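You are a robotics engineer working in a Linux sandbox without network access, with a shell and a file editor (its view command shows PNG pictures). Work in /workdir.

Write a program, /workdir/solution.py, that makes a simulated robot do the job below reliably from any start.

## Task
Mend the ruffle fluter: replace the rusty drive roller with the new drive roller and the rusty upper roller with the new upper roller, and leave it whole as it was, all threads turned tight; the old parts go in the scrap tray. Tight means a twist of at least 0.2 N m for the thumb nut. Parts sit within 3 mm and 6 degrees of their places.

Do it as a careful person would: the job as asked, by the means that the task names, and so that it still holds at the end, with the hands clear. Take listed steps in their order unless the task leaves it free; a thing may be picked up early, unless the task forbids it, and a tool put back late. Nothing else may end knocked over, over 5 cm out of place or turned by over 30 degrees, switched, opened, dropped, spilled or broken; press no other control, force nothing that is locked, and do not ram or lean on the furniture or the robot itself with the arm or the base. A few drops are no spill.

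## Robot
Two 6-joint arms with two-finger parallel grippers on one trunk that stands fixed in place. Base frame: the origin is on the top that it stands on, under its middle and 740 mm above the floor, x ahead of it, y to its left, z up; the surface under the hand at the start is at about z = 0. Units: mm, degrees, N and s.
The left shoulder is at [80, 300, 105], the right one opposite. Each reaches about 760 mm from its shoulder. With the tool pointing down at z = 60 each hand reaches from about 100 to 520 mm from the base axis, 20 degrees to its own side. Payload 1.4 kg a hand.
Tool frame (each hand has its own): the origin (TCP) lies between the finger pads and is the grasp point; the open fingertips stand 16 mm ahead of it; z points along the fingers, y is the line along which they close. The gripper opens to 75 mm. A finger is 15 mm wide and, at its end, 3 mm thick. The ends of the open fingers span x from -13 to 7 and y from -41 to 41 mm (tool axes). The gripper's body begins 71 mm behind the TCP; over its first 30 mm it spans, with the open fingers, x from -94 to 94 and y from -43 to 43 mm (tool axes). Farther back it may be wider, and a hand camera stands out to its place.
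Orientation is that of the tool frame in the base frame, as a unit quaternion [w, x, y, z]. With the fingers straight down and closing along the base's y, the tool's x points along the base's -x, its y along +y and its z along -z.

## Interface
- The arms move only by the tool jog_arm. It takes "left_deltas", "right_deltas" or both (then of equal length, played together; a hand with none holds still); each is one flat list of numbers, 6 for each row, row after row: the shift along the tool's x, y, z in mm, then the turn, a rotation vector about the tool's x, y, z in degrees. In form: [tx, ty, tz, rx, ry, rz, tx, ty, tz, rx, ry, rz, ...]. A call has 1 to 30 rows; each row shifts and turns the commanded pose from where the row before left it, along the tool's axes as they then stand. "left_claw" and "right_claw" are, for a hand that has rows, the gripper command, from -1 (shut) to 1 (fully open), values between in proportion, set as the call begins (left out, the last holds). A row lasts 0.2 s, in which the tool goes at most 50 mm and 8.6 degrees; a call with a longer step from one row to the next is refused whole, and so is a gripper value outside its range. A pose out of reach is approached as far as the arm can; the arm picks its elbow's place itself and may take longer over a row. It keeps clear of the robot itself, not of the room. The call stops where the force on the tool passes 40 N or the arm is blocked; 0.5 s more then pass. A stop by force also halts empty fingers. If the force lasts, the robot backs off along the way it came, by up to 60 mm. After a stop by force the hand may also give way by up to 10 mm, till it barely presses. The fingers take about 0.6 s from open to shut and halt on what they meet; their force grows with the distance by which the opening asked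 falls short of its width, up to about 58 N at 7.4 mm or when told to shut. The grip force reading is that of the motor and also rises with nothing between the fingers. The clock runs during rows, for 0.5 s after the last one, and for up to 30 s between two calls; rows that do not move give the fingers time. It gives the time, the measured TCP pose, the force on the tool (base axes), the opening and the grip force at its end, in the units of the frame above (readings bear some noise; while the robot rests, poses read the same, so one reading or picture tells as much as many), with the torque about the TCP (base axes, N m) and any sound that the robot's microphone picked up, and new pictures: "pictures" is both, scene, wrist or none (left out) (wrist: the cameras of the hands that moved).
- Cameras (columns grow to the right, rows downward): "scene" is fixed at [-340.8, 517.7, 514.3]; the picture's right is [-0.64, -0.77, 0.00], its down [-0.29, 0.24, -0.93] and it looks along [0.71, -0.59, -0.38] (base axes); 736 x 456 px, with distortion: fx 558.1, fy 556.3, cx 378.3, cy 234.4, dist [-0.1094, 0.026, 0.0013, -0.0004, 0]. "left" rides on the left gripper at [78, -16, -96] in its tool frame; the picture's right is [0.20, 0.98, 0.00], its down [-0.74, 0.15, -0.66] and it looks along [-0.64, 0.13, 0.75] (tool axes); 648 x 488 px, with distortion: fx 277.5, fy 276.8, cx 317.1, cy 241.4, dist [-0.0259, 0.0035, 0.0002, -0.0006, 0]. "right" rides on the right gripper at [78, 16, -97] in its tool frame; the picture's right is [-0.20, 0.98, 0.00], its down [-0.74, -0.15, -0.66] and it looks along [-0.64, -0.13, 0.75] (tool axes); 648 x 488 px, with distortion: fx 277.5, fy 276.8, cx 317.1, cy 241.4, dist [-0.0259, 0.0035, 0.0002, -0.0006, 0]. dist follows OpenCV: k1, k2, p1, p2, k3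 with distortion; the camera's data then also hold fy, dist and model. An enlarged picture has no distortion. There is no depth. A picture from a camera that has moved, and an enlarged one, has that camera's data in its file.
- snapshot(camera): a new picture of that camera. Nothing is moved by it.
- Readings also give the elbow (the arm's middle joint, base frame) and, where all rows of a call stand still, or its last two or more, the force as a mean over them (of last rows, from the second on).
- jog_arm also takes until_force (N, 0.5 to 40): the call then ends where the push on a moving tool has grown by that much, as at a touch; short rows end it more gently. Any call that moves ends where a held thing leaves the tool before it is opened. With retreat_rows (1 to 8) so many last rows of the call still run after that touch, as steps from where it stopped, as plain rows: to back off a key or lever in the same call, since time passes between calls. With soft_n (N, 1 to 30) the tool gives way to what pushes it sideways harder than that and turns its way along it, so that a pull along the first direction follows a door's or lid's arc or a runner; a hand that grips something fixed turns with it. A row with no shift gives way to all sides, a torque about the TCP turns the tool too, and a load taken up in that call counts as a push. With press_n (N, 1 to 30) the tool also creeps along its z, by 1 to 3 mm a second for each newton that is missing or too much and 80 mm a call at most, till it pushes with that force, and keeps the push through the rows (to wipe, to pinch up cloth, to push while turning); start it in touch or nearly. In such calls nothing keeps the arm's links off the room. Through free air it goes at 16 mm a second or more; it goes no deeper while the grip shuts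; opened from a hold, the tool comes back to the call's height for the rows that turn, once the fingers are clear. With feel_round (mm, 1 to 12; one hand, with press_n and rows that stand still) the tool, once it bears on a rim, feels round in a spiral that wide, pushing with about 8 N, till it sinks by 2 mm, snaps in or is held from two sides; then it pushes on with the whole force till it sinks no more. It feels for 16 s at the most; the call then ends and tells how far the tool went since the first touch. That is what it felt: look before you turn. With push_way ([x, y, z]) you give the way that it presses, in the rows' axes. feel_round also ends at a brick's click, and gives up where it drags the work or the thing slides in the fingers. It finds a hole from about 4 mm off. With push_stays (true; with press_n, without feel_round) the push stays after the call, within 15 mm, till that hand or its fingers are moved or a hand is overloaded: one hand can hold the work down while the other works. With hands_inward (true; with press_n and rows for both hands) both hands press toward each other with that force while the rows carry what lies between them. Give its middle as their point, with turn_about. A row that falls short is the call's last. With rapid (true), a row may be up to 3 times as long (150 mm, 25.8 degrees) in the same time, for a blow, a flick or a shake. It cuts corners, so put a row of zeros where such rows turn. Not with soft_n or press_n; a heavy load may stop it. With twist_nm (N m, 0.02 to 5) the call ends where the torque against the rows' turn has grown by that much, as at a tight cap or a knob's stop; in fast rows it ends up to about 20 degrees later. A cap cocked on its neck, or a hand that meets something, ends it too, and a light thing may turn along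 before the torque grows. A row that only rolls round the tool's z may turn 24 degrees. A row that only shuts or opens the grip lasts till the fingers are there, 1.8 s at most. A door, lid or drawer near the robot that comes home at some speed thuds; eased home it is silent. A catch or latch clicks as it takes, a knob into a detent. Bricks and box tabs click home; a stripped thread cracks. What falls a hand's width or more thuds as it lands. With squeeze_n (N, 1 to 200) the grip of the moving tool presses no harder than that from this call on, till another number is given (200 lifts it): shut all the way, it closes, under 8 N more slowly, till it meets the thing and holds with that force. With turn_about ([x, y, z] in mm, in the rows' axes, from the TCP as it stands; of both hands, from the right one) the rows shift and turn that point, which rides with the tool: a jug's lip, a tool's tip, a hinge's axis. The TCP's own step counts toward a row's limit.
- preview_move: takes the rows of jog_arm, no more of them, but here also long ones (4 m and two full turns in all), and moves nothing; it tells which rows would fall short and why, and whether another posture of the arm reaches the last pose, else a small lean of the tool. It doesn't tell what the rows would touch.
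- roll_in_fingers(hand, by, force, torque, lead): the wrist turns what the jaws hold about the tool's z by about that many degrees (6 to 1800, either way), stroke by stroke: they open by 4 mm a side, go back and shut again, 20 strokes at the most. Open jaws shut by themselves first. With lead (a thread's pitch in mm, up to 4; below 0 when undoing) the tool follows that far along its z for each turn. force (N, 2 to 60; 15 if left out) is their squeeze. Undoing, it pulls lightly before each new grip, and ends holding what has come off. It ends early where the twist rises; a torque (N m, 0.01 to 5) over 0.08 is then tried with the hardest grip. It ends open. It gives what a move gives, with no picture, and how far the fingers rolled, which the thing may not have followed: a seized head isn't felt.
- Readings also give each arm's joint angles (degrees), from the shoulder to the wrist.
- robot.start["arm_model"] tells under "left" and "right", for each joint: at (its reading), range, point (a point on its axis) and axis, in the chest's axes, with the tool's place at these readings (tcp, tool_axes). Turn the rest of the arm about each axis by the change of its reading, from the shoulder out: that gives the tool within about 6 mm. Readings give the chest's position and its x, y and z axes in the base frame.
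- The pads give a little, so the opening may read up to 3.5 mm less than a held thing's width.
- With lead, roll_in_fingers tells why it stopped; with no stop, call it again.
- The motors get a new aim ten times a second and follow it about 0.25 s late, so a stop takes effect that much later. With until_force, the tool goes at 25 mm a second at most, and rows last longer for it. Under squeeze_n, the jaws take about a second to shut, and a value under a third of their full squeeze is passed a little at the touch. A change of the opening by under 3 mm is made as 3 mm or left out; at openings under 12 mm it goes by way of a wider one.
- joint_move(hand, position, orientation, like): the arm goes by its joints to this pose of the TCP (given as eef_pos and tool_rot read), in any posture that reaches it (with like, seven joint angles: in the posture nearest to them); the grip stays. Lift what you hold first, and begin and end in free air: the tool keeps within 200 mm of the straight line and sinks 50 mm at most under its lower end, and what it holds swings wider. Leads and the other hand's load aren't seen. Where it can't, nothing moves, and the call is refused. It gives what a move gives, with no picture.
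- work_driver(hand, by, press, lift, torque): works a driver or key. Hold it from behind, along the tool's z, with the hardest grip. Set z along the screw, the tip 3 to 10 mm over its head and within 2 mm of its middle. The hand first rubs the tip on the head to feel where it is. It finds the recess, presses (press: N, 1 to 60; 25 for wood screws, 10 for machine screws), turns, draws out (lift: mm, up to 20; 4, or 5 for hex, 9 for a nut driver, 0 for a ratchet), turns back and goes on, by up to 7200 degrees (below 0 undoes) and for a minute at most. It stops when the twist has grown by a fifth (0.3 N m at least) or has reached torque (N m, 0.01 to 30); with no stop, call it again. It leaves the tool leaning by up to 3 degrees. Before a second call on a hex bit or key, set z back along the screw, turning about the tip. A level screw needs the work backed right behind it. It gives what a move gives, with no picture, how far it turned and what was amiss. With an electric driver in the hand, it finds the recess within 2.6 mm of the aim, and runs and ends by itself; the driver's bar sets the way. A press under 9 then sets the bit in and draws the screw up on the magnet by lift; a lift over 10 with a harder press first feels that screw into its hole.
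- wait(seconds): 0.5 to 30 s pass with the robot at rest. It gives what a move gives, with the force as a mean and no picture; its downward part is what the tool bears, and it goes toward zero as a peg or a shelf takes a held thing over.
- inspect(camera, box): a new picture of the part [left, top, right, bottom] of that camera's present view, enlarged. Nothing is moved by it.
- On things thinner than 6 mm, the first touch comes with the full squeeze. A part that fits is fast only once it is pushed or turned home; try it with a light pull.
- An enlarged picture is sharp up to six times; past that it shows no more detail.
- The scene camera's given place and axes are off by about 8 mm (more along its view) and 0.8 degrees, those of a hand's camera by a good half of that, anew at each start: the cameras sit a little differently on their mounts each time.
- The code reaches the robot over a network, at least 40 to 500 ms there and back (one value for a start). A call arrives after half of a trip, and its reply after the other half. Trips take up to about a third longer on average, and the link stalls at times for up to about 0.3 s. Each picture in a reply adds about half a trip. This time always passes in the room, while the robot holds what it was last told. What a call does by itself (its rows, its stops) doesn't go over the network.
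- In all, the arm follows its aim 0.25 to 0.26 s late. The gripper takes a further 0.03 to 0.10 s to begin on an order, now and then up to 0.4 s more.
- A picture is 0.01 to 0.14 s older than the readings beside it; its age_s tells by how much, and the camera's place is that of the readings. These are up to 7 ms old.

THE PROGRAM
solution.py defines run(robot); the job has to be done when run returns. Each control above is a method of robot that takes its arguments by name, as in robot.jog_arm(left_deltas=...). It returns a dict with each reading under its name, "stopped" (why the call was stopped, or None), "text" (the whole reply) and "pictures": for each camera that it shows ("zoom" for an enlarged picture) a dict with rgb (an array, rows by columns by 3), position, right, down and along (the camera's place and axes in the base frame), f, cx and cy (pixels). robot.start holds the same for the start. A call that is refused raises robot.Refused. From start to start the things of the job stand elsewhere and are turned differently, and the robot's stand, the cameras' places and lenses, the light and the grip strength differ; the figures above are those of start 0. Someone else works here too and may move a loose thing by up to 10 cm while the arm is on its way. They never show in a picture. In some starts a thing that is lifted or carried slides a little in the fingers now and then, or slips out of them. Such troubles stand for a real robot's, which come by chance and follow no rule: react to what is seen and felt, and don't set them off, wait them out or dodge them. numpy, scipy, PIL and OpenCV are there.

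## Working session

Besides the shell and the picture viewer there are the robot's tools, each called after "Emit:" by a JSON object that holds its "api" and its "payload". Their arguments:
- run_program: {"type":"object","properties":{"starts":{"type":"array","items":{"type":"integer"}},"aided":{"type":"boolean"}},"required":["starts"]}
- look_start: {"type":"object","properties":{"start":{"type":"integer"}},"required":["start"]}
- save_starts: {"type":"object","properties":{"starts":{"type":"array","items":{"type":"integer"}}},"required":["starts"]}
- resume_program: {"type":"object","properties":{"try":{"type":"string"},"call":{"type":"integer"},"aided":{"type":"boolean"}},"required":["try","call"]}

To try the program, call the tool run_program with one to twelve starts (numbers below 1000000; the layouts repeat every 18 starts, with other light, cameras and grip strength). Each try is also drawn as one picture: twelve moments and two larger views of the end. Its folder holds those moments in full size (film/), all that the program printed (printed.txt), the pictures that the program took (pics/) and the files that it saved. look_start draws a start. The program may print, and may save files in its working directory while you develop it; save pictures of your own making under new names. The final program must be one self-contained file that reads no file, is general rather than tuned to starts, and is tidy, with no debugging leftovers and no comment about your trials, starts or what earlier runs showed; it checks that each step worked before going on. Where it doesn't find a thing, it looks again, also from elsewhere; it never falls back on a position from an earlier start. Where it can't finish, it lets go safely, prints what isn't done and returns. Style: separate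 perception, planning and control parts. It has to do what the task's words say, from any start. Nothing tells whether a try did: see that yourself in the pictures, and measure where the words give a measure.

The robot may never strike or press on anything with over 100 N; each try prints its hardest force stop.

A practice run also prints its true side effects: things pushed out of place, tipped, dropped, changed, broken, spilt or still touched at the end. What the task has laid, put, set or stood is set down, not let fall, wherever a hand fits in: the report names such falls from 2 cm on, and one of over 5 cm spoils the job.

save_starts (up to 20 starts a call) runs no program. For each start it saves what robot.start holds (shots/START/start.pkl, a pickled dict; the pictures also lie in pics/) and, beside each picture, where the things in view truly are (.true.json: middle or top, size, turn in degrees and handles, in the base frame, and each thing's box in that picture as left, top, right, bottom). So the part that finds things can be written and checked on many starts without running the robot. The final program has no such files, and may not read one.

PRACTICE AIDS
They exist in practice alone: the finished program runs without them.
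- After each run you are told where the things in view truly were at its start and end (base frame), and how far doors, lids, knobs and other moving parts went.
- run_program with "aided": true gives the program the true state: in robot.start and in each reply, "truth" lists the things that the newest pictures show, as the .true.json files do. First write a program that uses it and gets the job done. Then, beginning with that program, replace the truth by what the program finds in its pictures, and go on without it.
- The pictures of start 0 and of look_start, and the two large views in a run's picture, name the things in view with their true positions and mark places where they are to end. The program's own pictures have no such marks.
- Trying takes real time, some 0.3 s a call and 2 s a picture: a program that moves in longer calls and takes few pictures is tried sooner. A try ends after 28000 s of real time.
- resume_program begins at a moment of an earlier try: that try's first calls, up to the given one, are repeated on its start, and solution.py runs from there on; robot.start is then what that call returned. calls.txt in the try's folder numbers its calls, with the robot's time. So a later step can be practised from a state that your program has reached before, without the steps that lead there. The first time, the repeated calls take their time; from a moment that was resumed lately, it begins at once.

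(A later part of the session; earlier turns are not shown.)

```bash
cd /workdir && wc -l src/*.py && cat src/a_geom.py src/b_models.py
```

```text
  107 src/a_geom.py
  150 src/b_models.py
  287 src/c_vision.py
  189 src/d_scene.py
   93 src/e_kin.py
  179 src/f_eye.py
  185 src/g_plan.py
  188 src/h_arm.py
  376 src/i_job.py
   13 src/z_run.py
 1767 total
"""Mends the ruffle fluter: both rusty rollers go to the scrap tray, the new ones take their places.

Lengths are in mm and angles in degrees. Poses are 4x4 matrices. The bench frame is that of the
bolted-down fluter: origin under its middle, y along the rollers (the knob at -y), z up.
"""
from collections import namedtuple
from contextlib import suppress
from functools import lru_cache, partial

import cv2
import numpy as np
from scipy.spatial.transform import Rotation


class Trouble(Exception):
    """A step did not work."""


# ================================================================ geometry

def turn(degrees):
    """Rotation matrix of a rotation vector."""
    return cv2.Rodrigues(np.radians(np.asarray(degrees, float)))[0]


def turn_of(matrix):
    """Rotation vector of a rotation matrix or a pose."""
    return np.degrees(Rotation.from_matrix(matrix[:3, :3]).as_rotvec())


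def angle_of(matrix):
    return np.linalg.norm(turn_of(matrix))


def pose(at=(0, 0, 0), rotation=None):
    result = np.eye(4)
    result[:3, 3] = at
    if rotation is not None:
        result[:3, :3] = rotation
    return result


def inverse(p):
    return pose(-p[:3, :3].T @ p[:3, 3], p[:3, :3].T)


def apply(p, points):
    return np.asarray(points, float) @ p[:3, :3].T + p[:3, 3]


def from_twist(twist):
    return pose(twist[:3], turn(twist[3:]))


def twist_of(p):
    return np.r_[p[:3, 3], turn_of(p)]


def adjoint(p):
    """Carries small twists from the frame of a pose to its parent frame."""
    r = p[:3, :3]
    return np.block([[r, np.radians(np.cross(p[:3, 3], r.T).T)], [np.zeros((3, 3)), r]])


def flat(x, y, z=0.0, yaw=0.0):
    return pose((x, y, z), turn((0, 0, yaw)))


def raised(p, height):
    return pose((0, 0, height)) @ p


def yaw_of(p):
    return np.degrees(np.arctan2(-p[0, 1], p[1, 1]))


def unit(vector):
    return vector / (np.linalg.norm(vector, axis=-1, keepdims=True) + 1e-12)


def angle_between(a, b):
    return np.degrees(np.arccos(np.clip(unit(a) @ unit(b), -1, 1)))


def swing(a, b):
    """The least rotation that brings direction a to direction b."""
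    return turn(unit(np.cross(a, b)) * angle_between(a, b))


def box_corners(low, high):
    return np.array([(x, y, z) for x in (low[0], high[0]) for y in (low[1], high[1]) for z in (low[2], high[2])], float)


def spread(*deviations):
    """Covariance of independent errors."""
    return np.diag(np.square(np.array(deviations, float)))


def hand_down(at, yaw=0.0, lean=0.0, toward=None):
    """Tool pose with the fingers down, leaning so that they point toward an azimuth.

    At yaw 0 the jaws close along y and the camera looks along +x.
    """
    azimuth = np.radians(yaw if toward is None else toward)
    leaning = turn(lean * np.array([np.sin(azimuth), -np.cos(azimuth), 0]))
    return pose(at, leaning @ turn((0, 0, yaw)) @ np.diag([-1.0, 1.0, -1.0]))


# ================================================================ perception: what things look like

COLOURS = {
    "table": (130, 128, 115), "black": (32, 32, 32), "red": (125, 25, 28), "brass": (135, 98, 25),
    "steel": (175, 175, 170), "rust": (78, 38, 26), "rusty knob": (50, 26, 22),
    "wood": (155, 103, 52), "blue": (38, 75, 125), "mirror": (175, 175, 170),
}
MATERIALS = list(COLOURS)


def shade(rgb):
    """Log brightness and two log chroma channels: steps in them hardly depend on the light."""
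    log = np.log(np.asarray(rgb, np.float32) + 12)
    return np.stack([log.mean(-1), 1.5 * (log[..., 0] - log[..., 1]), log[..., 1] - log[..., 2]], -1)


SHADES = shade(list(COLOURS.values()))

Solid = namedtuple("Solid", "round pose half material bevel")


def block(xs, ys, zs, material, bevel=0.5):
    spans = np.array([xs, ys, zs], float)
    return Solid(False, pose(spans.mean(1)), np.ptp(spans, axis=1) / 2, MATERIALS.index(material), bevel)


def peg(x, y, zs, diameter, material):
    """An upright cylinder."""
    half = np.array([diameter, diameter, np.ptp(zs)]) / 2
    return Solid(True, pose((x, y, np.mean(zs))), half, MATERIALS.index(material), 0)


def shaft(ys, diameter, material):
    """A cylinder on the y axis."""
    return peg(0, 0, ys, diameter, material)._replace(pose=pose((0, np.mean(ys), 0), turn((90, 0, 0))))


def placed(solids, where):
    return [solid._replace(pose=where @ solid.pose) for solid in solids]


def corners_of(solid):
    return apply(solid.pose, box_corners(-solid.half, solid.half))


def bottom_of(solid):
    steepness = np.abs(solid.pose[2, :3])
    if solid.round:
        steepness[:2] = np.hypot(*steepness[:2]), 0
    return solid.pose[2, 3] - steepness @ solid.half


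def gaps(points, solids):
    """How far each point is from the nearest solid; below 0 inside one."""
    least = np.full(len(points), np.inf)
    for solid in solids:
        local = np.abs(apply(inverse(solid.pose), points))
        if solid.round:
            local[:, 0], local[:, 1] = np.hypot(local[:, 0], local[:, 1]), 0
        beyond = local - solid.half
        least = np.minimum(least, np.linalg.norm(np.maximum(beyond, 0), axis=1) + np.minimum(beyond.max(1), 0))
    return least


STUDS = {"left": (-21, 74), "right": (21, -74)}
POST_TOP, PLATE_TOP, STUD_TOP = 89, 95, 107
NUT_HEIGHT = 34


def frame_shape():
    solids = [block((-49.7, 49.7), (-99.7, 99.7), (0, 15.5), "black", 2.5)]
    for end in (-1, 1):
        ys = (61 * end, 85 * end)
        solids += [block((-30, 30), ys, (15, 47), "black"),
                   block((-30, -5.5), ys, (47, POST_TOP), "black"),
                   block((5.5, 30), ys, (47, POST_TOP), "black"),
                   block((-12, 12), (95 * end, 121.8 * end), (0, 6.5), "black"),
                   peg(0, 112 * end, (6.5, 9), 9, "steel")]
    return solids + [peg(x, y, (POST_TOP, STUD_TOP), 6, "steel") for x, y in STUDS.values()]


def yoke_shape():
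    """Origin: the middle of the plane that its feet stand on."""
    solids = [block((-7.8, 7.8), (-68, 68), (12.5, 24), "red", 1.5)]
    for end in (-1, 1):
        solids += [block((-30, 30), (61.5 * end, 85 * end), (0, 6), "red"),
                   block((-8, 8), (63 * end, 72 * end), (6, 18), "red", 1)]
    return solids


def nut_shape():
    """Origin: the mouth of its thread."""
    return [peg(0, 0, (0, 24), 13.8, "brass"), peg(0, 0, (24, NUT_HEIGHT), 25.2, "brass")]


def roller_shape(material, knob):
    """Origin: the middle of the fluted barrel. A steel roller's end faces mirror what lies under them."""
    solids = [shaft((-58.8, 58.8), 27.8, material), shaft((-60.2, 60.2), 24.8, material),
              shaft((60, 84.4), 10, material), shaft((-92 if knob else -84.4, -60), 10, material)]
    if knob:
        solids.append(shaft((-104, -92), 44.5, knob))
    if material == "steel":
        solids += [shaft((60.2 * end, 60.25 * end), 24.9, "mirror") for end in (-1, 1)]
        solids += [shaft((84.95 * end, 85 * end), 8.4, "mirror") for end in (1, -1)[:1 if knob else 2]]
    return solids


def cradle_shape():
    solids = [block((-75, 75), (-100, 100), (0, 8), "wood")]
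    for end in (-1, 1):
        ys = (66 * end, 80 * end)
        solids.append(block((-59, 59), ys, (8, 30), "wood"))
        solids += [block((x - 3, x + 3), ys, (30, 37), "wood") for x in (-49, -31, 31, 49)]
    return solids


def tray_shape():
    solids = [block((-108, 108), (-123, 123), (0, 4), "blue")]
    for end in (-1, 1):
        solids += [block((105 * end, 110 * end), (-120, 120), (0, 30), "blue", 1.5),
                   block((-105, 105), (120 * end, 125 * end), (0, 30), "blue", 1.5)]
    return solids


# The outline of the finger at +y as its camera sees it, with y counted from its pad.
FINGER_OUTLINE = np.array([(7.9, 19.2, -45), (7.3, 6.5, -12.9), (6.7, 2, 14.8), (5.4, -0.2, 15.2),
                           (-4.2, -0.4, 14.8), (-16.5, -0.4, 1), (-36, 0, -22)])
FINGER_HULLS = [np.array([(8, 0, 16), (8, 2.5, 16), (-5, 0, 16), (-5, 2.5, 16), (8, 0, -13), (8, 7, -13),
                          (-30, 0, -13), (-30, 7, -13)]),
                np.array([(8, 0, -13), (8, 7, -13), (-30, 0, -13), (-30, 7, -13), (9, 0, -65), (9, 29, -65),
                          (-94, 0, -55), (-94, 35, -55)])]
GRIPPER_HULL = np.array([(x, y, z) for x in (-94, 8) for y in (-75, 75) for z in (-68, -105)])


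def on_finger(points, side, opening):
    return (points + (0, opening / 2, 0)) * (1, side, 1)


@lru_cache(None)
def hand_points(opening):
    """Points on the fingers, the gripper's body and the camera, in the tool frame."""
    levels, backs, thicknesses = np.array([(-71, -94, 30), (-60, -94, 30), (-45, -68, 19), (-13, -29, 7), (16, -5, 3)]).T
    finger = []
    for z in (16, 11, 5, -3, -13, -24, -36, -48, -60, -71):
        back, thickness = np.interp(z, levels, backs), np.interp(z, levels, thicknesses)
        finger += [(x, y, z) for x in np.linspace(back, 7, 2 + int((7 - back) / 12)) for y in (0, thickness)]
    body = [(x, y, z) for x in np.linspace(-94, 94, 11) for y in (-40, -13, 13, 40) for z in (-71, -110)]
    return np.vstack([on_finger(np.array(finger), side, opening) for side in (-1, 1)] + [body])
```

```bash
cd /workdir && cat src/c_vision.py src/d_scene.py
```

```text
# ================================================================ perception: finding them in pictures

Edges = namedtuple("Edges", "points pixels normals steps")
Match = namedtuple("Match", "pose covariance score count")


def camera_pose(picture):
    axes = np.c_[picture["right"], picture["down"], picture["along"]]
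    return pose(picture["position"], Rotation.from_matrix(axes).as_matrix())


class View:
    """A picture without distortion. Points and poses given to it are in the camera's frame."""

    def __init__(self, picture):
        rgb = np.asarray(picture["rgb"])
        self.size = np.array(rgb.shape[1::-1])
        self.focal = picture["f"]
        self.centre = np.array([picture["cx"], picture["cy"]]) - 0.5
        if picture.get("dist") is not None:
            given, wanted = (np.array([[self.focal, 0, self.centre[0]], [0, fy, self.centre[1]], [0, 0, 1]])
                             for fy in (picture["fy"], self.focal))
            maps = cv2.initUndistortRectifyMap(given, np.asarray(picture["dist"], float), None, wanted,
                                               rgb.shape[1::-1], cv2.CV_32FC1)
            rgb = cv2.remap(rgb, *maps, cv2.INTER_LINEAR, borderMode=cv2.BORDER_REPLICATE)
        self.rgb = rgb
        self.free = np.ones(rgb.shape[:2], np.uint8)
        self._blurred = {}

    def blurred(self, sigma):
        if sigma not in self._blurred:
            self._blurred[sigma] = cv2.GaussianBlur(shade(self.rgb), (0, 0), sigma)
        return self._blurred[sigma]

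    def project(self, points):
        return self.focal * points[..., :2] / np.maximum(points[..., 2:], 1) + self.centre

    def rays(self, pixels):
        return np.c_[(pixels - self.centre) / self.focal, np.ones(len(pixels))]

    def shows(self, points):
        pixels = self.project(points)
        inside = (points[:, 2] > 15) & (pixels > 3).all(1) & (pixels < self.size - 4).all(1)
        column, row = np.clip(pixels, 0, self.size - 1).astype(int).T
        return inside & (self.free[row, column] > 0)

    def blot(self, mask, points):
        """Clears the part of a mask that the hull of the points covers."""
        corners = cv2.convexHull(self.project(points).clip(-1e4, 1e4).astype(np.int32))
        cv2.fillConvexPoly(mask, corners, 0)
        cv2.polylines(mask, [corners], True, 0, int(self.focal / 70))

    def hide_gripper(self, tool, opening):
        for hull in [on_finger(hull, side, opening) for hull in FINGER_HULLS for side in (-1, 1)] + [GRIPPER_HULL]:
            self.blot(self.free, apply(tool, hull))


def sample(image, pixels):
    pixels = pixels.astype(np.float32)
    return cv2.remap(image, pixels[..., 0], pixels[..., 1], cv2.INTER_LINEAR, borderMode=cv2.BORDER_REPLICATE)


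def cast(solids, rays, starts=((0, 0, 0),)):
    """For rays, by default from the camera: at what multiple of itself each meets a solid, and which (-1: none)."""
    nearest, hit = np.full(len(rays), np.inf), np.full(len(rays), -1)
    for index, solid in enumerate(solids):
        eye, way = apply(inverse(solid.pose), starts), rays @ solid.pose[:3, :3] + 1e-12
        low, high = (-solid.half - eye) / way, (solid.half - eye) / way
        enter, leave = np.minimum(low, high).max(1), np.maximum(low, high).min(1)
        if solid.round:
            a, b, c = ((u[:, :2] * v[:, :2]).sum(1) for u, v in ((way, way), (way, eye), (eye, eye)))
            root = np.sqrt(np.maximum(b * b - a * (c - solid.half[0] ** 2), 0))
            enter, leave = np.maximum(enter, (-b - root) / a), np.minimum(leave, (-b + root) / a)
        closer = (enter < leave) & (enter > 0) & (enter < nearest)
        nearest[closer], hit[closer] = enter[closer], index
    return nearest, hit


def materials_hit(solids, hit):
    return np.array([solid.material for solid in solids] + [MATERIALS.index("table")])[hit]


def materials_seen(solids, rays, depth, hit):
    """What shows where cast rays end: the material there, or that which a mirror shows."""
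    seen = materials_hit(solids, hit)
    dull = [solid for solid in solids if MATERIALS[solid.material] not in ("steel", "mirror")]
    mirrored = seen == MATERIALS.index("mirror")
    if mirrored.any():
        rays, normals = rays[mirrored], np.array([solids[index].pose[:3, 2] for index in hit[mirrored]])
        bounced = rays - 2 * normals * (rays * normals).sum(1, keepdims=True)
        seen[mirrored] = materials_hit(dull, cast(dull, bounced, rays * depth[mirrored, None])[1])
    return seen


def outline(solid, spacing):
    """Rows of (point on a contour of the solid, its tangent, the shift that its bevel causes)."""
    eye, half = inverse(solid.pose)[:3, 3], solid.half
    pieces = [np.zeros((0, 9))]

    def add_line(middle, axis, shift):
        count = max(2, int(2 * half[axis] / spacing))
        rows = np.tile(np.r_[middle, np.eye(3)[axis], shift], (count, 1))
        rows[:, axis] = ((np.arange(count) + 0.5) / count * 2 - 1) * (half[axis] - solid.bevel)
        pieces.append(rows)

    if solid.round:
        angles = np.linspace(0, 2 * np.pi, max(20, int(2 * np.pi * half[0] / spacing)), endpoint=False)
        cos, sin, zero = np.cos(angles), np.sin(angles), 0 * angles
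        opening = np.arccos(min(1, half[0] / np.hypot(eye[0], eye[1])))
        for side in (-1, 1):
            pieces.append(np.c_[np.c_[cos, sin, side + zero] * half, -sin, cos, zero, zero, zero, zero])
            angle = np.arctan2(eye[1], eye[0]) + side * opening
            add_line(half * (np.cos(angle), np.sin(angle), 0), 2, np.zeros(3))
    else:
        for axis in range(3):
            for signs in ((-1, -1), (-1, 1), (1, -1), (1, 1)):
                corner = np.insert(np.array(signs, float), axis, 0)
                if (corner * eye > half).sum() == 1:
                    out = unit(np.cross(np.eye(3)[axis], corner * half - eye))
                    out *= np.sign(out @ corner)
                    add_line(corner * half, axis, out * solid.bevel * (1 - out @ corner))
    rows = np.vstack(pieces).reshape(-1, 3, 3) @ solid.pose[:3, :3].T
    rows[:, 0] += solid.pose[:3, 3]
    return rows


def normals_at(view, points, tangents):
    along = unit(view.project(points + 0.01 * tangents) - view.project(points))
    return np.c_[along[:, 1], -along[:, 0]]


def visible_edges(view, solids, others, spacing=2.0):
    """The contours of the solids that part two materials in this view, with the step in shade to expect."""
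    outlines = [outline(solid, spacing) for solid in solids]
    owner = np.concatenate([np.full(len(rows), index) for index, rows in enumerate(outlines)])
    rows = np.vstack(outlines)
    shown = view.shows(rows[:, 0])
    owner, (points, tangents, shifts) = owner[shown], rows[shown].transpose(1, 0, 2)
    pixels, normals = view.project(points), normals_at(view, points, tangents)
    aside = normals * view.focal / points[:, 2:]
    everything = solids + others
    rays = np.vstack([points, view.rays(pixels - aside), view.rays(pixels + aside)])
    depth, hit = cast(everything, rays)
    before, after = materials_seen(everything, rays, depth, hit).reshape(3, -1)[1:]
    in_front = depth[:len(points)] > 1 - 0.4 / points[:, 2]
    keep = in_front & (before != after) & (hit.reshape(3, -1)[1:] == owner).any(0)
    points = (points + shifts)[keep]
    return Edges(points, view.project(points), normals[keep], (SHADES[after] - SHADES[before])[keep])


def finger_edges(view, tool, opening):
    starts, ways = FINGER_OUTLINE[:-1], np.diff(FINGER_OUTLINE, axis=0)
    counts = np.maximum(3, np.linalg.norm(ways, axis=1) // 1.5).astype(int)
    line = np.vstack([start + way * ((np.arange(count) + 0.5) / count)[:, None]
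                      for start, way, count in zip(starts, ways, counts)])
    points = apply(tool, np.vstack([on_finger(line, side, opening) for side in (-1, 1)]))
    tangents = np.vstack([np.repeat(ways, counts, 0) * (-side, -1, -side) for side in (-1, 1)]) @ tool[:3, :3].T
    shown = view.shows(points)
    points, tangents = points[shown], tangents[shown]
    steps = np.tile(SHADES[0] - SHADES[1], (len(points), 1))
    return Edges(points, view.project(points), normals_at(view, points, tangents), steps)


def edge_strength(gradients, steps, sigma):
    """How well the gradients (per pixel, across each edge) agree with the expected steps: 0 to 1."""
    along = np.einsum("nkc,nc->nk", gradients, unit(steps))
    agreement = np.clip(along / (np.linalg.norm(gradients, axis=2) + 1e-6), 0, 1)
    return along * agreement ** 2 * 5 * np.hypot(sigma, 1) / np.linalg.norm(steps, axis=1)[:, None]


def edge_candidates(view, edges, reach):
    """Offsets (in pixels, along the normals) and weights of the steps found near each expected edge."""
    sigma = 1 if reach < 14 else 2
    offsets = np.arange(-reach - 2, reach + 3)
    line = sample(view.blurred(sigma), edges.pixels[:, None] + offsets[:, None] * edges.normals[:, None])
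    strength = edge_strength((line[:, 2:] - line[:, :-2]) / 2, edges.steps, sigma)
    left, middle, right = strength[:, :-2], strength[:, 1:-1], strength[:, 2:]
    peak = (middle > left) & (middle >= right) & (middle > 0.15)
    fraction = np.where(peak, 0.5 * (left - right) / np.minimum(left + right - 2 * middle, -1e-9), 0)
    return offsets[2:-2] + fraction, np.where(peak, np.tanh(middle), 0)


def best_shift(view, edges_at, guess, reach):
    """Slides the outline across the picture, by up to reach mm, to where it meets the most edges."""
    edges = edges_at(guess)
    if len(edges.points) < 12:
        return guess, 0.0
    edges = Edges(*(field[::1 + len(field) // 250] for field in edges))
    scale = view.focal / np.median(edges.points[:, 2])
    sigma = max(1, round(scale * max(0.6, reach / 30)))
    ticks = np.arange(0, reach * scale + sigma, 1.5 * sigma)
    shifts = np.stack(np.meshgrid(*[np.r_[-ticks[:0:-1], ticks]] * 2), -1).reshape(-1, 2)
    pixels = edges.pixels[:, None] + shifts
    across = sigma * edges.normals[:, None]
    gradients = (sample(view.blurred(sigma), pixels + across) - sample(view.blurred(sigma), pixels - across))
    scores = np.tanh(edge_strength(gradients / (2 * sigma), edges.steps, sigma)).mean(0)
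    best = (scores * (1 - 0.1 * (shifts ** 2).sum(1) / (reach * scale) ** 2)).argmax()
    middle = edges.pixels.mean(0)
    return pose(rotation=swing(*view.rays(np.array([middle, middle + shifts[best]])))) @ guess, scores[best]


def refine(view, edges_at, start, prior, covariance, reaches):
    """Moves a pose till its edges lie on those of the picture, holding it to the prior as the covariance says."""
    stiffness, current = np.linalg.inv(covariance), start
    for reach in reaches:
        edges = edges_at(current)
        points, rows = edges.points, np.arange(len(edges.points))
        if len(points) < 12:
            return Match(prior, covariance, 0.0, len(points))
        scale = view.focal / np.median(points[:, 2])
        span = int(max(3, reach * scale))
        offsets, weights = edge_candidates(view, edges, span)
        slope = np.c_[edges.normals, -(edges.normals * points[:, :2]).sum(1) / points[:, 2]]
        slope = slope * view.focal / points[:, 2:] @ current[:3, :3]
        jacobian = np.c_[slope, np.radians(np.cross(apply(inverse(current), points), slope))]
        drift, step = twist_of(inverse(prior) @ current), np.zeros(6)
        for width in np.geomspace(0.7 * span, max(1, 0.25 * span), 6):
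            support = weights / (1 + ((offsets - (jacobian @ step)[:, None]) / width) ** 2) ** 2
            chosen = rows, support.argmax(1)
            weighted = jacobian.T * support[chosen] / (width ** 2 + (0.5 * scale) ** 2)
            information = weighted @ jacobian + stiffness
            step = np.linalg.solve(information, weighted @ offsets[chosen] - stiffness @ drift)
        current = current @ from_twist(step)
    agrees = (weights[chosen] > 0.2) & (np.abs(offsets[chosen] - jacobian @ step) < max(1.2, 0.7 * scale))
    return Match(current, np.linalg.inv(information), agrees.mean(), len(points))


def match(view, edges_at, prior, covariance):
    """The pose near the prior that explains the picture best; a doubtful prior is tried from several starts."""
    points = edges_at(prior).points
    if len(points) < 12:
        return Match(prior, covariance, 0.0, len(points))
    lever = adjoint(inverse(pose(points.mean(0))) @ prior)[:2]
    doubt = np.sqrt(np.trace(lever @ covariance @ lever.T))
    reaches = (7, 5, 3, 2, 1.2) if doubt > 4 else (3.5, 2, 1.2)
    best = refine(view, edges_at, prior, prior, covariance, reaches)
    draws = np.random.default_rng(0).multivariate_normal(np.zeros(6), covariance, 6 if doubt > 4 else 2)
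    for draw in [np.zeros(6), *draws]:
        if best.score > 0.88:
            break
        start = best_shift(view, edges_at, prior @ from_twist(draw), min(45, 2 + 3 * doubt))[0]
        found = refine(view, edges_at, start, prior, covariance, reaches)
        if found.score > best.score + 0.02:
            best = found
    return best


def edges_of(view, solids, others=()):
    return lambda where: visible_edges(view, placed(solids, where), list(others))


def colour_mask(view, material):
    """The pixels whose hue, with the colour cast taken out, is nearest to the material's."""
    shades = view.blurred(1)
    plain = (np.linalg.norm(shades[..., 1:], axis=2) < 0.6) & (shades[..., 0] > 4.2) & (view.free > 0)
    cast_by_light = np.median(shades[plain], axis=0)[1:] - SHADES[0, 1:] if plain.sum() > 500 else 0
    distances = np.linalg.norm(shades[..., None, 1:] - cast_by_light - SHADES[:, 1:], axis=3)
    return np.isin(distances.argmin(2), [index for index, name in enumerate(MATERIALS) if name.startswith(material)])


def on_level(view, camera, pixels, height):
    """The bench points at a height that pixels show."""
    rays = view.rays(pixels) @ camera[:3, :3].T
    return camera[:3, 3] + rays * (height - camera[2, 3]) / np.minimum(rays[:, 2:], -1e-3)


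def footprint(points):
    """The middle and the direction of the least rectangle round level points, as a pose on the bench top."""
    middle, (width, length), yaw = cv2.minAreaRect(points[:, :2].astype(np.float32))
    return flat(*middle, 0, (yaw + 90 * (width > length) + 90) % 180 - 90)


def patches(view, camera, material, area, known=()):
    """Outlines of the patches of a material that no known solid explains; the nearest in area comes first."""
    grid = np.stack(np.meshgrid(*map(np.arange, view.size)), -1).reshape(-1, 2)
    nearby = np.linalg.norm(on_level(view, camera, grid, 0) - camera[:3, 3], axis=1) < 650
    mask = view.free * (colour_mask(view, material) & nearby.reshape(view.free.shape))
    for solid in placed(known, inverse(camera)):
        if MATERIALS[solid.material].startswith(material) and view.shows(corners_of(solid)).any():
            view.blot(mask, corners_of(solid))
    mask = cv2.morphologyEx(mask, cv2.MORPH_OPEN, np.ones((4, 4), np.uint8))
    mask = cv2.morphologyEx(mask, cv2.MORPH_CLOSE, np.ones((9, 9), np.uint8))
    outlines = [contour[:, 0] for contour in cv2.findContours(mask, cv2.RETR_EXTERNAL, cv2.CHAIN_APPROX_SIMPLE)[0]]
    shares = np.array([cv2.contourArea(on_level(view, camera, pixels, 20)[:, :2].astype(np.float32)) / area
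                       for pixels in outlines])
    return [outlines[index] for index in np.argsort(np.abs(np.log(shares + 1e-6))) if 0.15 < shares[index] < 5]

# ================================================================ perception: the things of the job

HALF_TURN = flat(0, 0, 0, 180)
COMPASS = range(0, 360, 45)


class Thing:
    """Something on the bench and where it is believed to be (None: not seen yet)."""
    material, area = "black", 20000

    def __init__(self, name, solids, home=None):
        self.name, self.solids, self.home = name, solids, home
        corners = np.vstack([corners_of(solid) for solid in solids])
        self.low, self.high = corners.min(0), corners.max(0)
        self.middle, self.size = (self.low + self.high) / 2, np.linalg.norm(self.high - self.low)
        self.holder, self.grip, self.last_rest = None, None, home
        self.dropped_at, self.askew = None, False

    @property
    def pose(self):
        return self.holder.tool @ self.grip if self.holder else self.last_rest

    @property
    def centre(self):
        return apply(self.pose, self.middle)

    def put(self, where):
        self.holder, self.grip, self.last_rest, self.dropped_at = None, None, where, None

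    def lose(self):
        """It has to be looked for, beginning where it was last believed to be."""
        self.dropped_at, self.holder, self.grip = self.pose, None, None

    def corners(self, margin=0, where=None):
        return apply(self.pose if where is None else where, box_corners(self.low - margin, self.high + margin))

    def covers(self, point, margin=0):
        """Whether a point is straight over or under it."""
        local = apply(inverse(self.pose), point)
        return (np.abs(local - self.middle) < (self.high - self.low) / 2 + margin)[:2].all()

    def twins(self, where):
        """The poses that look the same."""
        return [where, where @ HALF_TURN]

    def misfit(self, goal):
        """How far it is from a pose: mm and degrees."""
        offset = min((inverse(twin) @ self.pose for twin in self.twins(goal)), key=angle_of)
        return np.linalg.norm(offset[:3, 3]), angle_of(offset)

    def is_at(self, goal, shift, degrees):
        return np.less(self.misfit(goal), (shift, degrees)).all()

    def resting(self, yaw=0.0, tilt=(0, 0, 0)):
        """Its pose, so turned, when it rests on the bench with its middle over the origin."""
        where = flat(0, 0, 0, yaw) @ pose(rotation=turn(tilt)) @ pose(-self.middle)
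        return raised(where, -min(bottom_of(solid) for solid in placed(self.solids, where)))

    def ways_to_lie(self):
        """How it may be found, if a patch of its colour runs along y."""
        return [self.resting()]

    def ways_to_leave(self):
        """How it may be set down for a change of grip."""
        return [flat(0, 0, 0, yaw) @ self.ways_to_lie()[0] for yaw in COMPASS]


class Stand(Thing):
    """Something that parts lie in."""

    def __init__(self, name, solids, material, area):
        super().__init__(name, solids)
        self.material, self.area = material, area

    def ways_to_lie(self):
        return [self.resting(0), self.resting(90)]


class Yoke(Thing):
    material, area = "red", 5000
    width, entry, play = 16, STUD_TOP - POST_TOP, 4

    def __init__(self):
        super().__init__("yoke", yoke_shape(), flat(0, 0, POST_TOP))

    def grasps(self):
        """Tool poses that take it, in its own frame; the best come first."""
        return [hand_down((0, 0, 18.5), 90, lean) @ pose((0, 0, -6)) for lean in (5, 10, 15, 20, 25, -5, -15)]


class Nut(Thing):
    material, area = "brass", 750
    width, entry, play = 25.5, STUD_TOP - PLATE_TOP, 3.5
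    LYING, TOPPLING = 75, 112

    def __init__(self, side):
        super().__init__(side + " thumb nut", nut_shape(), flat(*STUDS[side], PLATE_TOP))

    def twins(self, where):
        return [where @ flat(0, 0, 0, yaw) for yaw in range(0, 360, 15)]

    def misfit(self, goal):
        return np.linalg.norm(self.pose[:3, 3] - goal[:3, 3]), angle_between(self.pose[:3, 2], goal[:3, 2])

    def ways_to_lie(self):
        lying = [self.resting(yaw, (0, self.LYING, 0)) for yaw in COMPASS]
        return [self.resting(), self.resting(0, (0, 180, 0)), *lying]

    def ways_to_leave(self):
        tilted = [self.resting(yaw, (0, tilt, 0)) for tilt in (self.LYING, self.TOPPLING) for yaw in COMPASS]
        return [self.resting(), *tilted]

    def grasps(self):
        """Grasps from above, for turning it; then slanted ones, for standing it up."""
        straight = [hand_down((0, 0, 29), 0, lean) @ pose((-0.5, 0, -11.5)) for lean in (3, 6, 9, 12, 15, 20)]
        slants = (42, -36, 48, 36, -30, -42, 60, -60, 75, -75, 90, -90, 140, -145)
        return straight + [pose((0, 0, 29), turn((0, -lean, 0))) @ hand_down((0, 0, 8)) for lean in slants]


class Roller(Thing):
    area, width, play = 4500, 28, 5.5

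    def __init__(self, rusty, drive):
        self.material, self.drive = "rust" if rusty else "steel", drive
        knob = ("rusty knob" if rusty else "black") if drive else None
        name = ("rusty " if rusty else "new ") + ("drive roller" if drive else "upper roller")
        super().__init__(name, roller_shape(self.material, knob), flat(0, 0, 52 if drive else 80))
        self.entry = POST_TOP + self.width / 2 - self.home[2, 3]
        if not rusty:
            self.put(None)

    def twins(self, where):
        return [where] if self.drive else [where, where @ HALF_TURN]

    def misfit(self, goal):
        tilt = min(angle_between(self.pose[:3, 1], twin[:3, 1]) for twin in self.twins(goal))
        return np.linalg.norm(self.pose[:3, 3] - goal[:3, 3]), tilt

    def ways_to_lie(self):
        """The knob props up one end of a drive roller."""
        return [self.resting(yaw, (-3.4, 0, 0)) for yaw in (0, 180)] if self.drive else [self.resting()]

    def grasps(self):
        return [hand_down((0, shift, 0), yaw, lean) @ pose((0, 0, -6))
                for shift in (0, -20, 20) for lean in (10, 14, 18, 22, 3) for yaw in (90, -90)]


class Scene:
    def __init__(self):
        self.frame = Thing("frame", frame_shape(), np.eye(4))
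        self.tray = Stand("scrap tray", tray_shape(), "blue", 55000)
        self.cradle = Stand("cradle", cradle_shape(), "wood", 25000)
        self.yoke, self.nuts = Yoke(), [Nut(side) for side in STUDS]
        self.rusty_drive, self.rusty_upper = Roller(True, True), Roller(True, False)
        self.new_drive, self.new_upper = Roller(False, True), Roller(False, False)
        self.things = [self.frame, self.tray, self.cradle, self.yoke, *self.nuts,
                       self.rusty_drive, self.rusty_upper, self.new_drive, self.new_upper]

    def known(self):
        return [thing for thing in self.things if thing.pose is not None and thing.dropped_at is None]

    def fluter(self):
        """The frame and the parts that sit in it."""
        return [thing for thing in self.known()
                if thing.home is not None and not thing.holder and thing.is_at(thing.home, 8, 5)]

    def stand_of(self, part):
        """The tray or the cradle, if a part last lay in it."""
        for stand in (self.tray, self.cradle):
            if stand.pose is not None and part.last_rest is not None and part is not stand:
                if stand.covers(apply(part.last_rest, part.middle)):
                    return stand
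        return None

    def update(self, thing, where):
        """Notes where a thing rests; what lies in it has moved along."""
        for part in self.things:
            if self.stand_of(part) is thing and not part.holder:
                motions = [twin @ inverse(thing.pose) for twin in thing.twins(where)]
                part.last_rest = min(motions, key=angle_of) @ part.last_rest
        thing.put(where)

    def solids(self, things):
        return [solid for thing in things for solid in placed(thing.solids, thing.pose)]

    def solids_besides(self, things):
        return self.solids([thing for thing in self.known() if thing not in things])
```

```bash
cd /workdir && cat src/e_kin.py src/f_eye.py
```

```text
# ================================================================ perception: where the hands are

JOINTS = [0, 1, 3, 4, 5, 6]


def reading_pose(reply, hand):
    w, x, y, z = reply[hand + "_tool_rot"]
    return pose(reply[hand + "_eef_pos"], Rotation.from_quat([x, y, z, w]).as_matrix())


class Chain:
    """An arm as its readings describe it, in the robot's base frame."""

    def __init__(self, start, hand):
        model, chest = start["arm_model"][hand], np.array(start["chest position"])
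        self.rest = np.array(model["at"])[JOINTS]
        self.low, self.high = np.array(model["range"])[JOINTS].T
        self.points = np.array(model["point"])[JOINTS] + chest
        self.axes = unit(np.array(model["axis"])[JOINTS])
        self.tool = pose(model["tcp"] + chest, Rotation.from_matrix(np.array(model["tool_axes"]).T).as_matrix())

    def forward(self, angles):
        """The tool's pose, and its twist (in its own axes) for a degree of each joint."""
        link, twists = np.eye(4), []
        for point, axis, angle in zip(self.points, self.axes, angles - self.rest):
            twists.append(adjoint(link @ pose(point)) @ np.r_[0, 0, 0, axis])
            link = link @ pose(point) @ pose(rotation=turn(axis * angle)) @ pose(-point)
        tool = link @ self.tool
        return tool, adjoint(inverse(tool)) @ np.array(twists).T

    def solve(self, target, angles):
        """The joint angles for a tool pose, starting from the given ones; limits are not applied."""
        for _ in range(40):
            tool, jacobian = self.forward(angles)
            step = np.linalg.lstsq(jacobian, twist_of(inverse(tool) @ target), rcond=None)[0]
            angles = angles + step / max(1, np.abs(step).max() / 20)
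            if np.abs(step).max() < 0.003:
                break
        return (angles + 180) % 360 - 180

    def margin(self, angles):
        return min((angles - self.low).min(), (self.high - angles).min())


class Belief:
    """Where a tool truly is on the bench, given its readings: a Kalman filter fed by pictures.

    The state holds an offset and a play for each joint, a shift of the arm's foot with its turn about z,
    and a shift of the tool.
    """

    def __init__(self, chain, bench):
        self.chain, self.base = chain, inverse(bench)
        self.state = np.zeros(19)
        self.covariance = spread(*[1.8] * 6, *[0.15] * 6, 20, 20, 8, 5, 2, 2, 2)
        self.slack = np.zeros(6)

    def _parts(self, state):
        offsets = state[:6] + state[6:12] * self.slack
        return flat(*state[12:16]) @ self.base, offsets, pose(state[16:])

    @property
    def robot_frame(self):
        return self._parts(self.state)[0]

    def tool(self, angles, state=None):
        foot, offsets, tip = self._parts(self.state if state is None else state)
        return foot @ self.chain.forward(angles + offsets)[0] @ tip

    def angles(self, target, near):
        foot, offsets, tip = self._parts(self.state)
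        return self.chain.solve(inverse(foot) @ target @ inverse(tip), near + offsets) - offsets

    def sensitivity(self, angles):
        back = inverse(self.tool(angles))
        return np.array([twist_of(back @ self.tool(angles, self.state + 0.01 * step)) / 0.01
                         for step in np.eye(len(self.state))]).T

    def moved(self, change):
        self.slack = np.clip(self.slack + change / 0.3, -1, 1)
        travel = np.abs(change)
        self.loosen(np.sqrt(0.07 ** 2 * np.minimum(travel, 1) + 0.025 ** 2 * travel))

    def loosen(self, degrees):
        self.covariance[:6, :6] += spread(*degrees * np.ones(6))

    def learn(self, lever, expected, innovation, remaining):
        """Takes in a fit that moved a pose by innovation and cut its covariance from expected to remaining."""
        gain = self.covariance @ lever.T @ np.linalg.inv(expected)
        self.state = self.state + gain @ innovation
        self.covariance = self.covariance - gain @ (expected - remaining) @ gain.T


# ================================================================ perception: the camera on a wrist

GOOD_FIT = 0.5
FIXED = spread(*[0.05] * 6)
Sighting = namedtuple("Sighting", "match where lever expected")


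def looseness(where, shift, yaw, rise=0.3, tilt=0.2):
    """Covariance, in the frame of a bench pose, of a thing that can slide and turn on its support."""
    lever = adjoint(pose(rotation=where[:3, :3].T))
    return lever @ spread(shift, shift, rise, tilt, tilt, yaw) @ lever.T


def best_of(sightings):
    return max(sightings, key=lambda sighting: sighting.match.score, default=None)


class Eye:
    """Takes pictures from where its arm stands, and corrects the scene and the arm's belief by them."""

    def __init__(self, robot, arm, scene):
        self.robot, self.arm, self.scene = robot, arm, scene
        picture = robot.start["pictures"][arm.hand]
        self.wide = View(picture)
        self.given_mount = inverse(camera_pose(picture)) @ reading_pose(robot.start, arm.hand)
        self.mount = self.given_mount

    @property
    def camera(self):
        return self.arm.tool @ inverse(self.mount)

    def look(self, points=None):
        """A picture, enlarged to the given bench points where there are any."""
        hand = self.arm.hand
        if points is None:
            picture = self.robot.snapshot(camera=hand)["pictures"][hand]
        else:
            picture = self.robot.inspect(camera=hand, box=self._box_round(points))["pictures"]["zoom"]
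        self.arm.read(camera_pose(picture) @ self.given_mount)
        view = View(picture)
        view.hide_gripper(self.mount, self.arm.opening)
        return view

    def _box_round(self, points):
        whole = self.wide.size
        pixels = np.clip(self.wide.project(apply(inverse(self.camera), points)), 0, whole)
        size = whole * np.clip((np.ptp(pixels, axis=0) / whole).max() * 1.1, 1 / 6, 1)
        corner = np.clip((pixels.min(0) + pixels.max(0) - size) / 2, 0, whole - size)
        return [int(value) for value in (*corner, *(corner + size))]

    def calibrate(self):
        """Finds how the camera sits on its mount from the outline of the fingers. Tells whether it could."""
        opening = self.arm.opening
        tips = [on_finger(FINGER_OUTLINE, side, opening + 30) for side in (-1, 1)]
        view = self.look(apply(self.arm.tool, np.vstack(tips + [[(20, 0, 30)]])))
        view.free[:] = 1
        lever = adjoint(inverse(self.given_mount))
        found = match(view, lambda tool: finger_edges(view, tool, opening), self.given_mount,
                      lever @ spread(3.5, 3.5, 5, 0.3, 0.3, 0.3) @ lever.T)
        if found.score > 0.7:
            self.mount = found.pose
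        return found.score > 0.7

    def fit(self, view, solids, where, looseness, others):
        """Fits solids near a bench pose, allowing for their looseness and for the doubt about the arm."""
        belief, to_camera = self.arm.belief, inverse(self.camera)
        lever = -adjoint(inverse(where) @ self.arm.tool) @ belief.sensitivity(self.arm.angles)
        expected = lever @ belief.covariance @ lever.T + looseness
        found = match(view, edges_of(view, solids, placed(others, to_camera)), to_camera @ where, expected)
        return Sighting(found, where, lever, expected)

    def accept(self, sighting):
        """Corrects the belief by a fit, and returns the bench pose of what was fitted."""
        innovation = twist_of(inverse(sighting.where) @ self.camera @ sighting.match.pose)
        self.arm.belief.learn(sighting.lever, sighting.expected, innovation, sighting.match.covariance)
        return self.camera @ sighting.match.pose

    def anchor(self, view=None):
        """Corrects the belief by the sight of the bolted-down fluter. Tells whether that was seen."""
        parts = self.scene.fluter()
        sighting = self.fit(view or self.look(), self.scene.solids(parts), np.eye(4), FIXED,
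                            self.scene.solids_besides(parts))
        if sighting.match.score >= GOOD_FIT:
            self.accept(sighting)
        return sighting.match.score >= GOOD_FIT

    def find_fluter(self):
        """Ties a belief that knows only the robot's frame to the bench. Tells whether it could."""
        arm, yoke, view = self.arm, self.scene.yoke, self.look()
        camera = self.camera
        for pixels in patches(view, camera, yoke.material, 2 * yoke.area)[:4]:
            arm.belief = Belief(arm.chain, footprint(on_level(view, camera, pixels, yoke.centre[2] + 4)))
            if self.anchor(view):
                return True
        arm.belief = Belief(arm.chain, np.eye(4))
        return False

    def spot(self, thing, shift, yaw, rise=0.3, tilt=0.2, good=GOOD_FIT):
        """Looks at a thing where it is believed to rest. Tells whether it is there."""
        if thing.askew:
            rise, tilt = max(rise, 2), max(tilt, 2)
        sighting = self.fit(self.look(thing.corners(4 + shift)), thing.solids, thing.pose,
                            looseness(thing.pose, shift, yaw, rise, tilt), self.scene.solids_besides([thing]))
        if sighting.match.score >= good:
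            self.scene.update(thing, self.accept(sighting))
        return sighting.match.score >= good

    def gauge(self, thing):
        """Measures how a held thing lies between the fingers, where it may have slid. Tells whether it could."""
        view = self.look(thing.corners(10))
        lever = adjoint(inverse(thing.grip) @ pose((0, 0, 8)))
        others = placed(self.scene.solids_besides([thing]), inverse(self.camera))
        best = None
        for slide, swivel in ((2.5, 3), (6, 10)):
            found = match(view, edges_of(view, thing.solids, others), self.mount @ thing.grip,
                          lever @ spread(slide, 0.6, slide, 0.6, swivel, 0.6) @ lever.T)
            if best is None or found.score > best.score + 0.03:
                best = found
            if best.score > 0.78:
                break
        if best.score >= GOOD_FIT:
            thing.grip = inverse(self.mount) @ best.pose
        return best.score >= GOOD_FIT

    def guesses(self, view, thing, pixels):
        """Poses of a thing that would give a patch: on the bench top, or on top of something else."""
        def lying_at(height):
            place = footprint(on_level(view, self.camera, pixels, height + thing.resting()[2, 3] + thing.middle[2]))
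            return [raised(place, height) @ way for way in thing.ways_to_lie()]

        found = lying_at(0)
        if not isinstance(thing, Stand):
            for support, height in ((self.scene.frame, POST_TOP), (self.scene.cradle, 25)):
                if support.pose is not None and support.covers(lying_at(height)[0][:3, 3], 10):
                    found += lying_at(height)
        return found

    def sight(self, thing):
        """Looks for a thing all over the view: where it has been, and at patches of its colour. Tells whether it is there."""
        view, others = self.look(), self.scene.solids_besides([thing])
        self.anchor(view)
        haunts = [where for where in (thing.last_rest, thing.dropped_at, thing.home) if where is not None]
        groups = [[where] for where in haunts if view.shows(apply(inverse(self.camera), thing.corners(0, where))).any()]
        groups += [self.guesses(view, thing, pixels)
                   for pixels in patches(view, self.camera, thing.material, thing.area, others)[:3]]
        play = (0.3, 0.2) if isinstance(thing, Stand) else (4, 5)
        sightings = []
        for guesses in groups:
            view = self.look(thing.corners(20, guesses[0]))
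            sightings += [self.fit(view, thing.solids, guess, looseness(guess, 0.05 * thing.size + 3, 8, *play), others)
                          for guess in guesses]
        best = best_of(sighting for sighting in sightings if self._has_room(thing, sighting, others))
        if best is None or best.match.score < GOOD_FIT + 0.1:
            return False
        self.scene.update(thing, self.accept(best))
        thing.askew = not isinstance(thing, Stand)
        return True

    def _has_room(self, thing, sighting, others):
        """Whether a fitted thing is neither under the bench top nor inside something else."""
        solids = placed(thing.solids, self.camera @ sighting.match.pose)
        inside = gaps(np.array([solid.pose[:3, 3] for solid in solids]), others).min() < -3.5
        return min(map(bottom_of, solids)) > -10 and (isinstance(thing, Stand) or not inside)

    def sort_out_cradle(self):
        """Finds which of the new rollers lies where in the cradle, and which way round."""
        scene = self.scene
        view, rollers = self.look(scene.cradle.corners(10)), (scene.new_drive, scene.new_upper)

        def score(places):
            solids = [solid for roller, place in zip(rollers, places) for solid in placed(roller.solids, place)]
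            return self.fit(view, solids, np.eye(4), FIXED, scene.solids([scene.cradle])).match.score

        ways = [[cradle @ flat(x, 0, 35, yaw) for x in (-40, 40)]
                for cradle in scene.cradle.twins(scene.cradle.pose) for yaw in (0, 180)]
        for roller, place in zip(rollers, max(ways, key=score)):
            roller.put(place)
```

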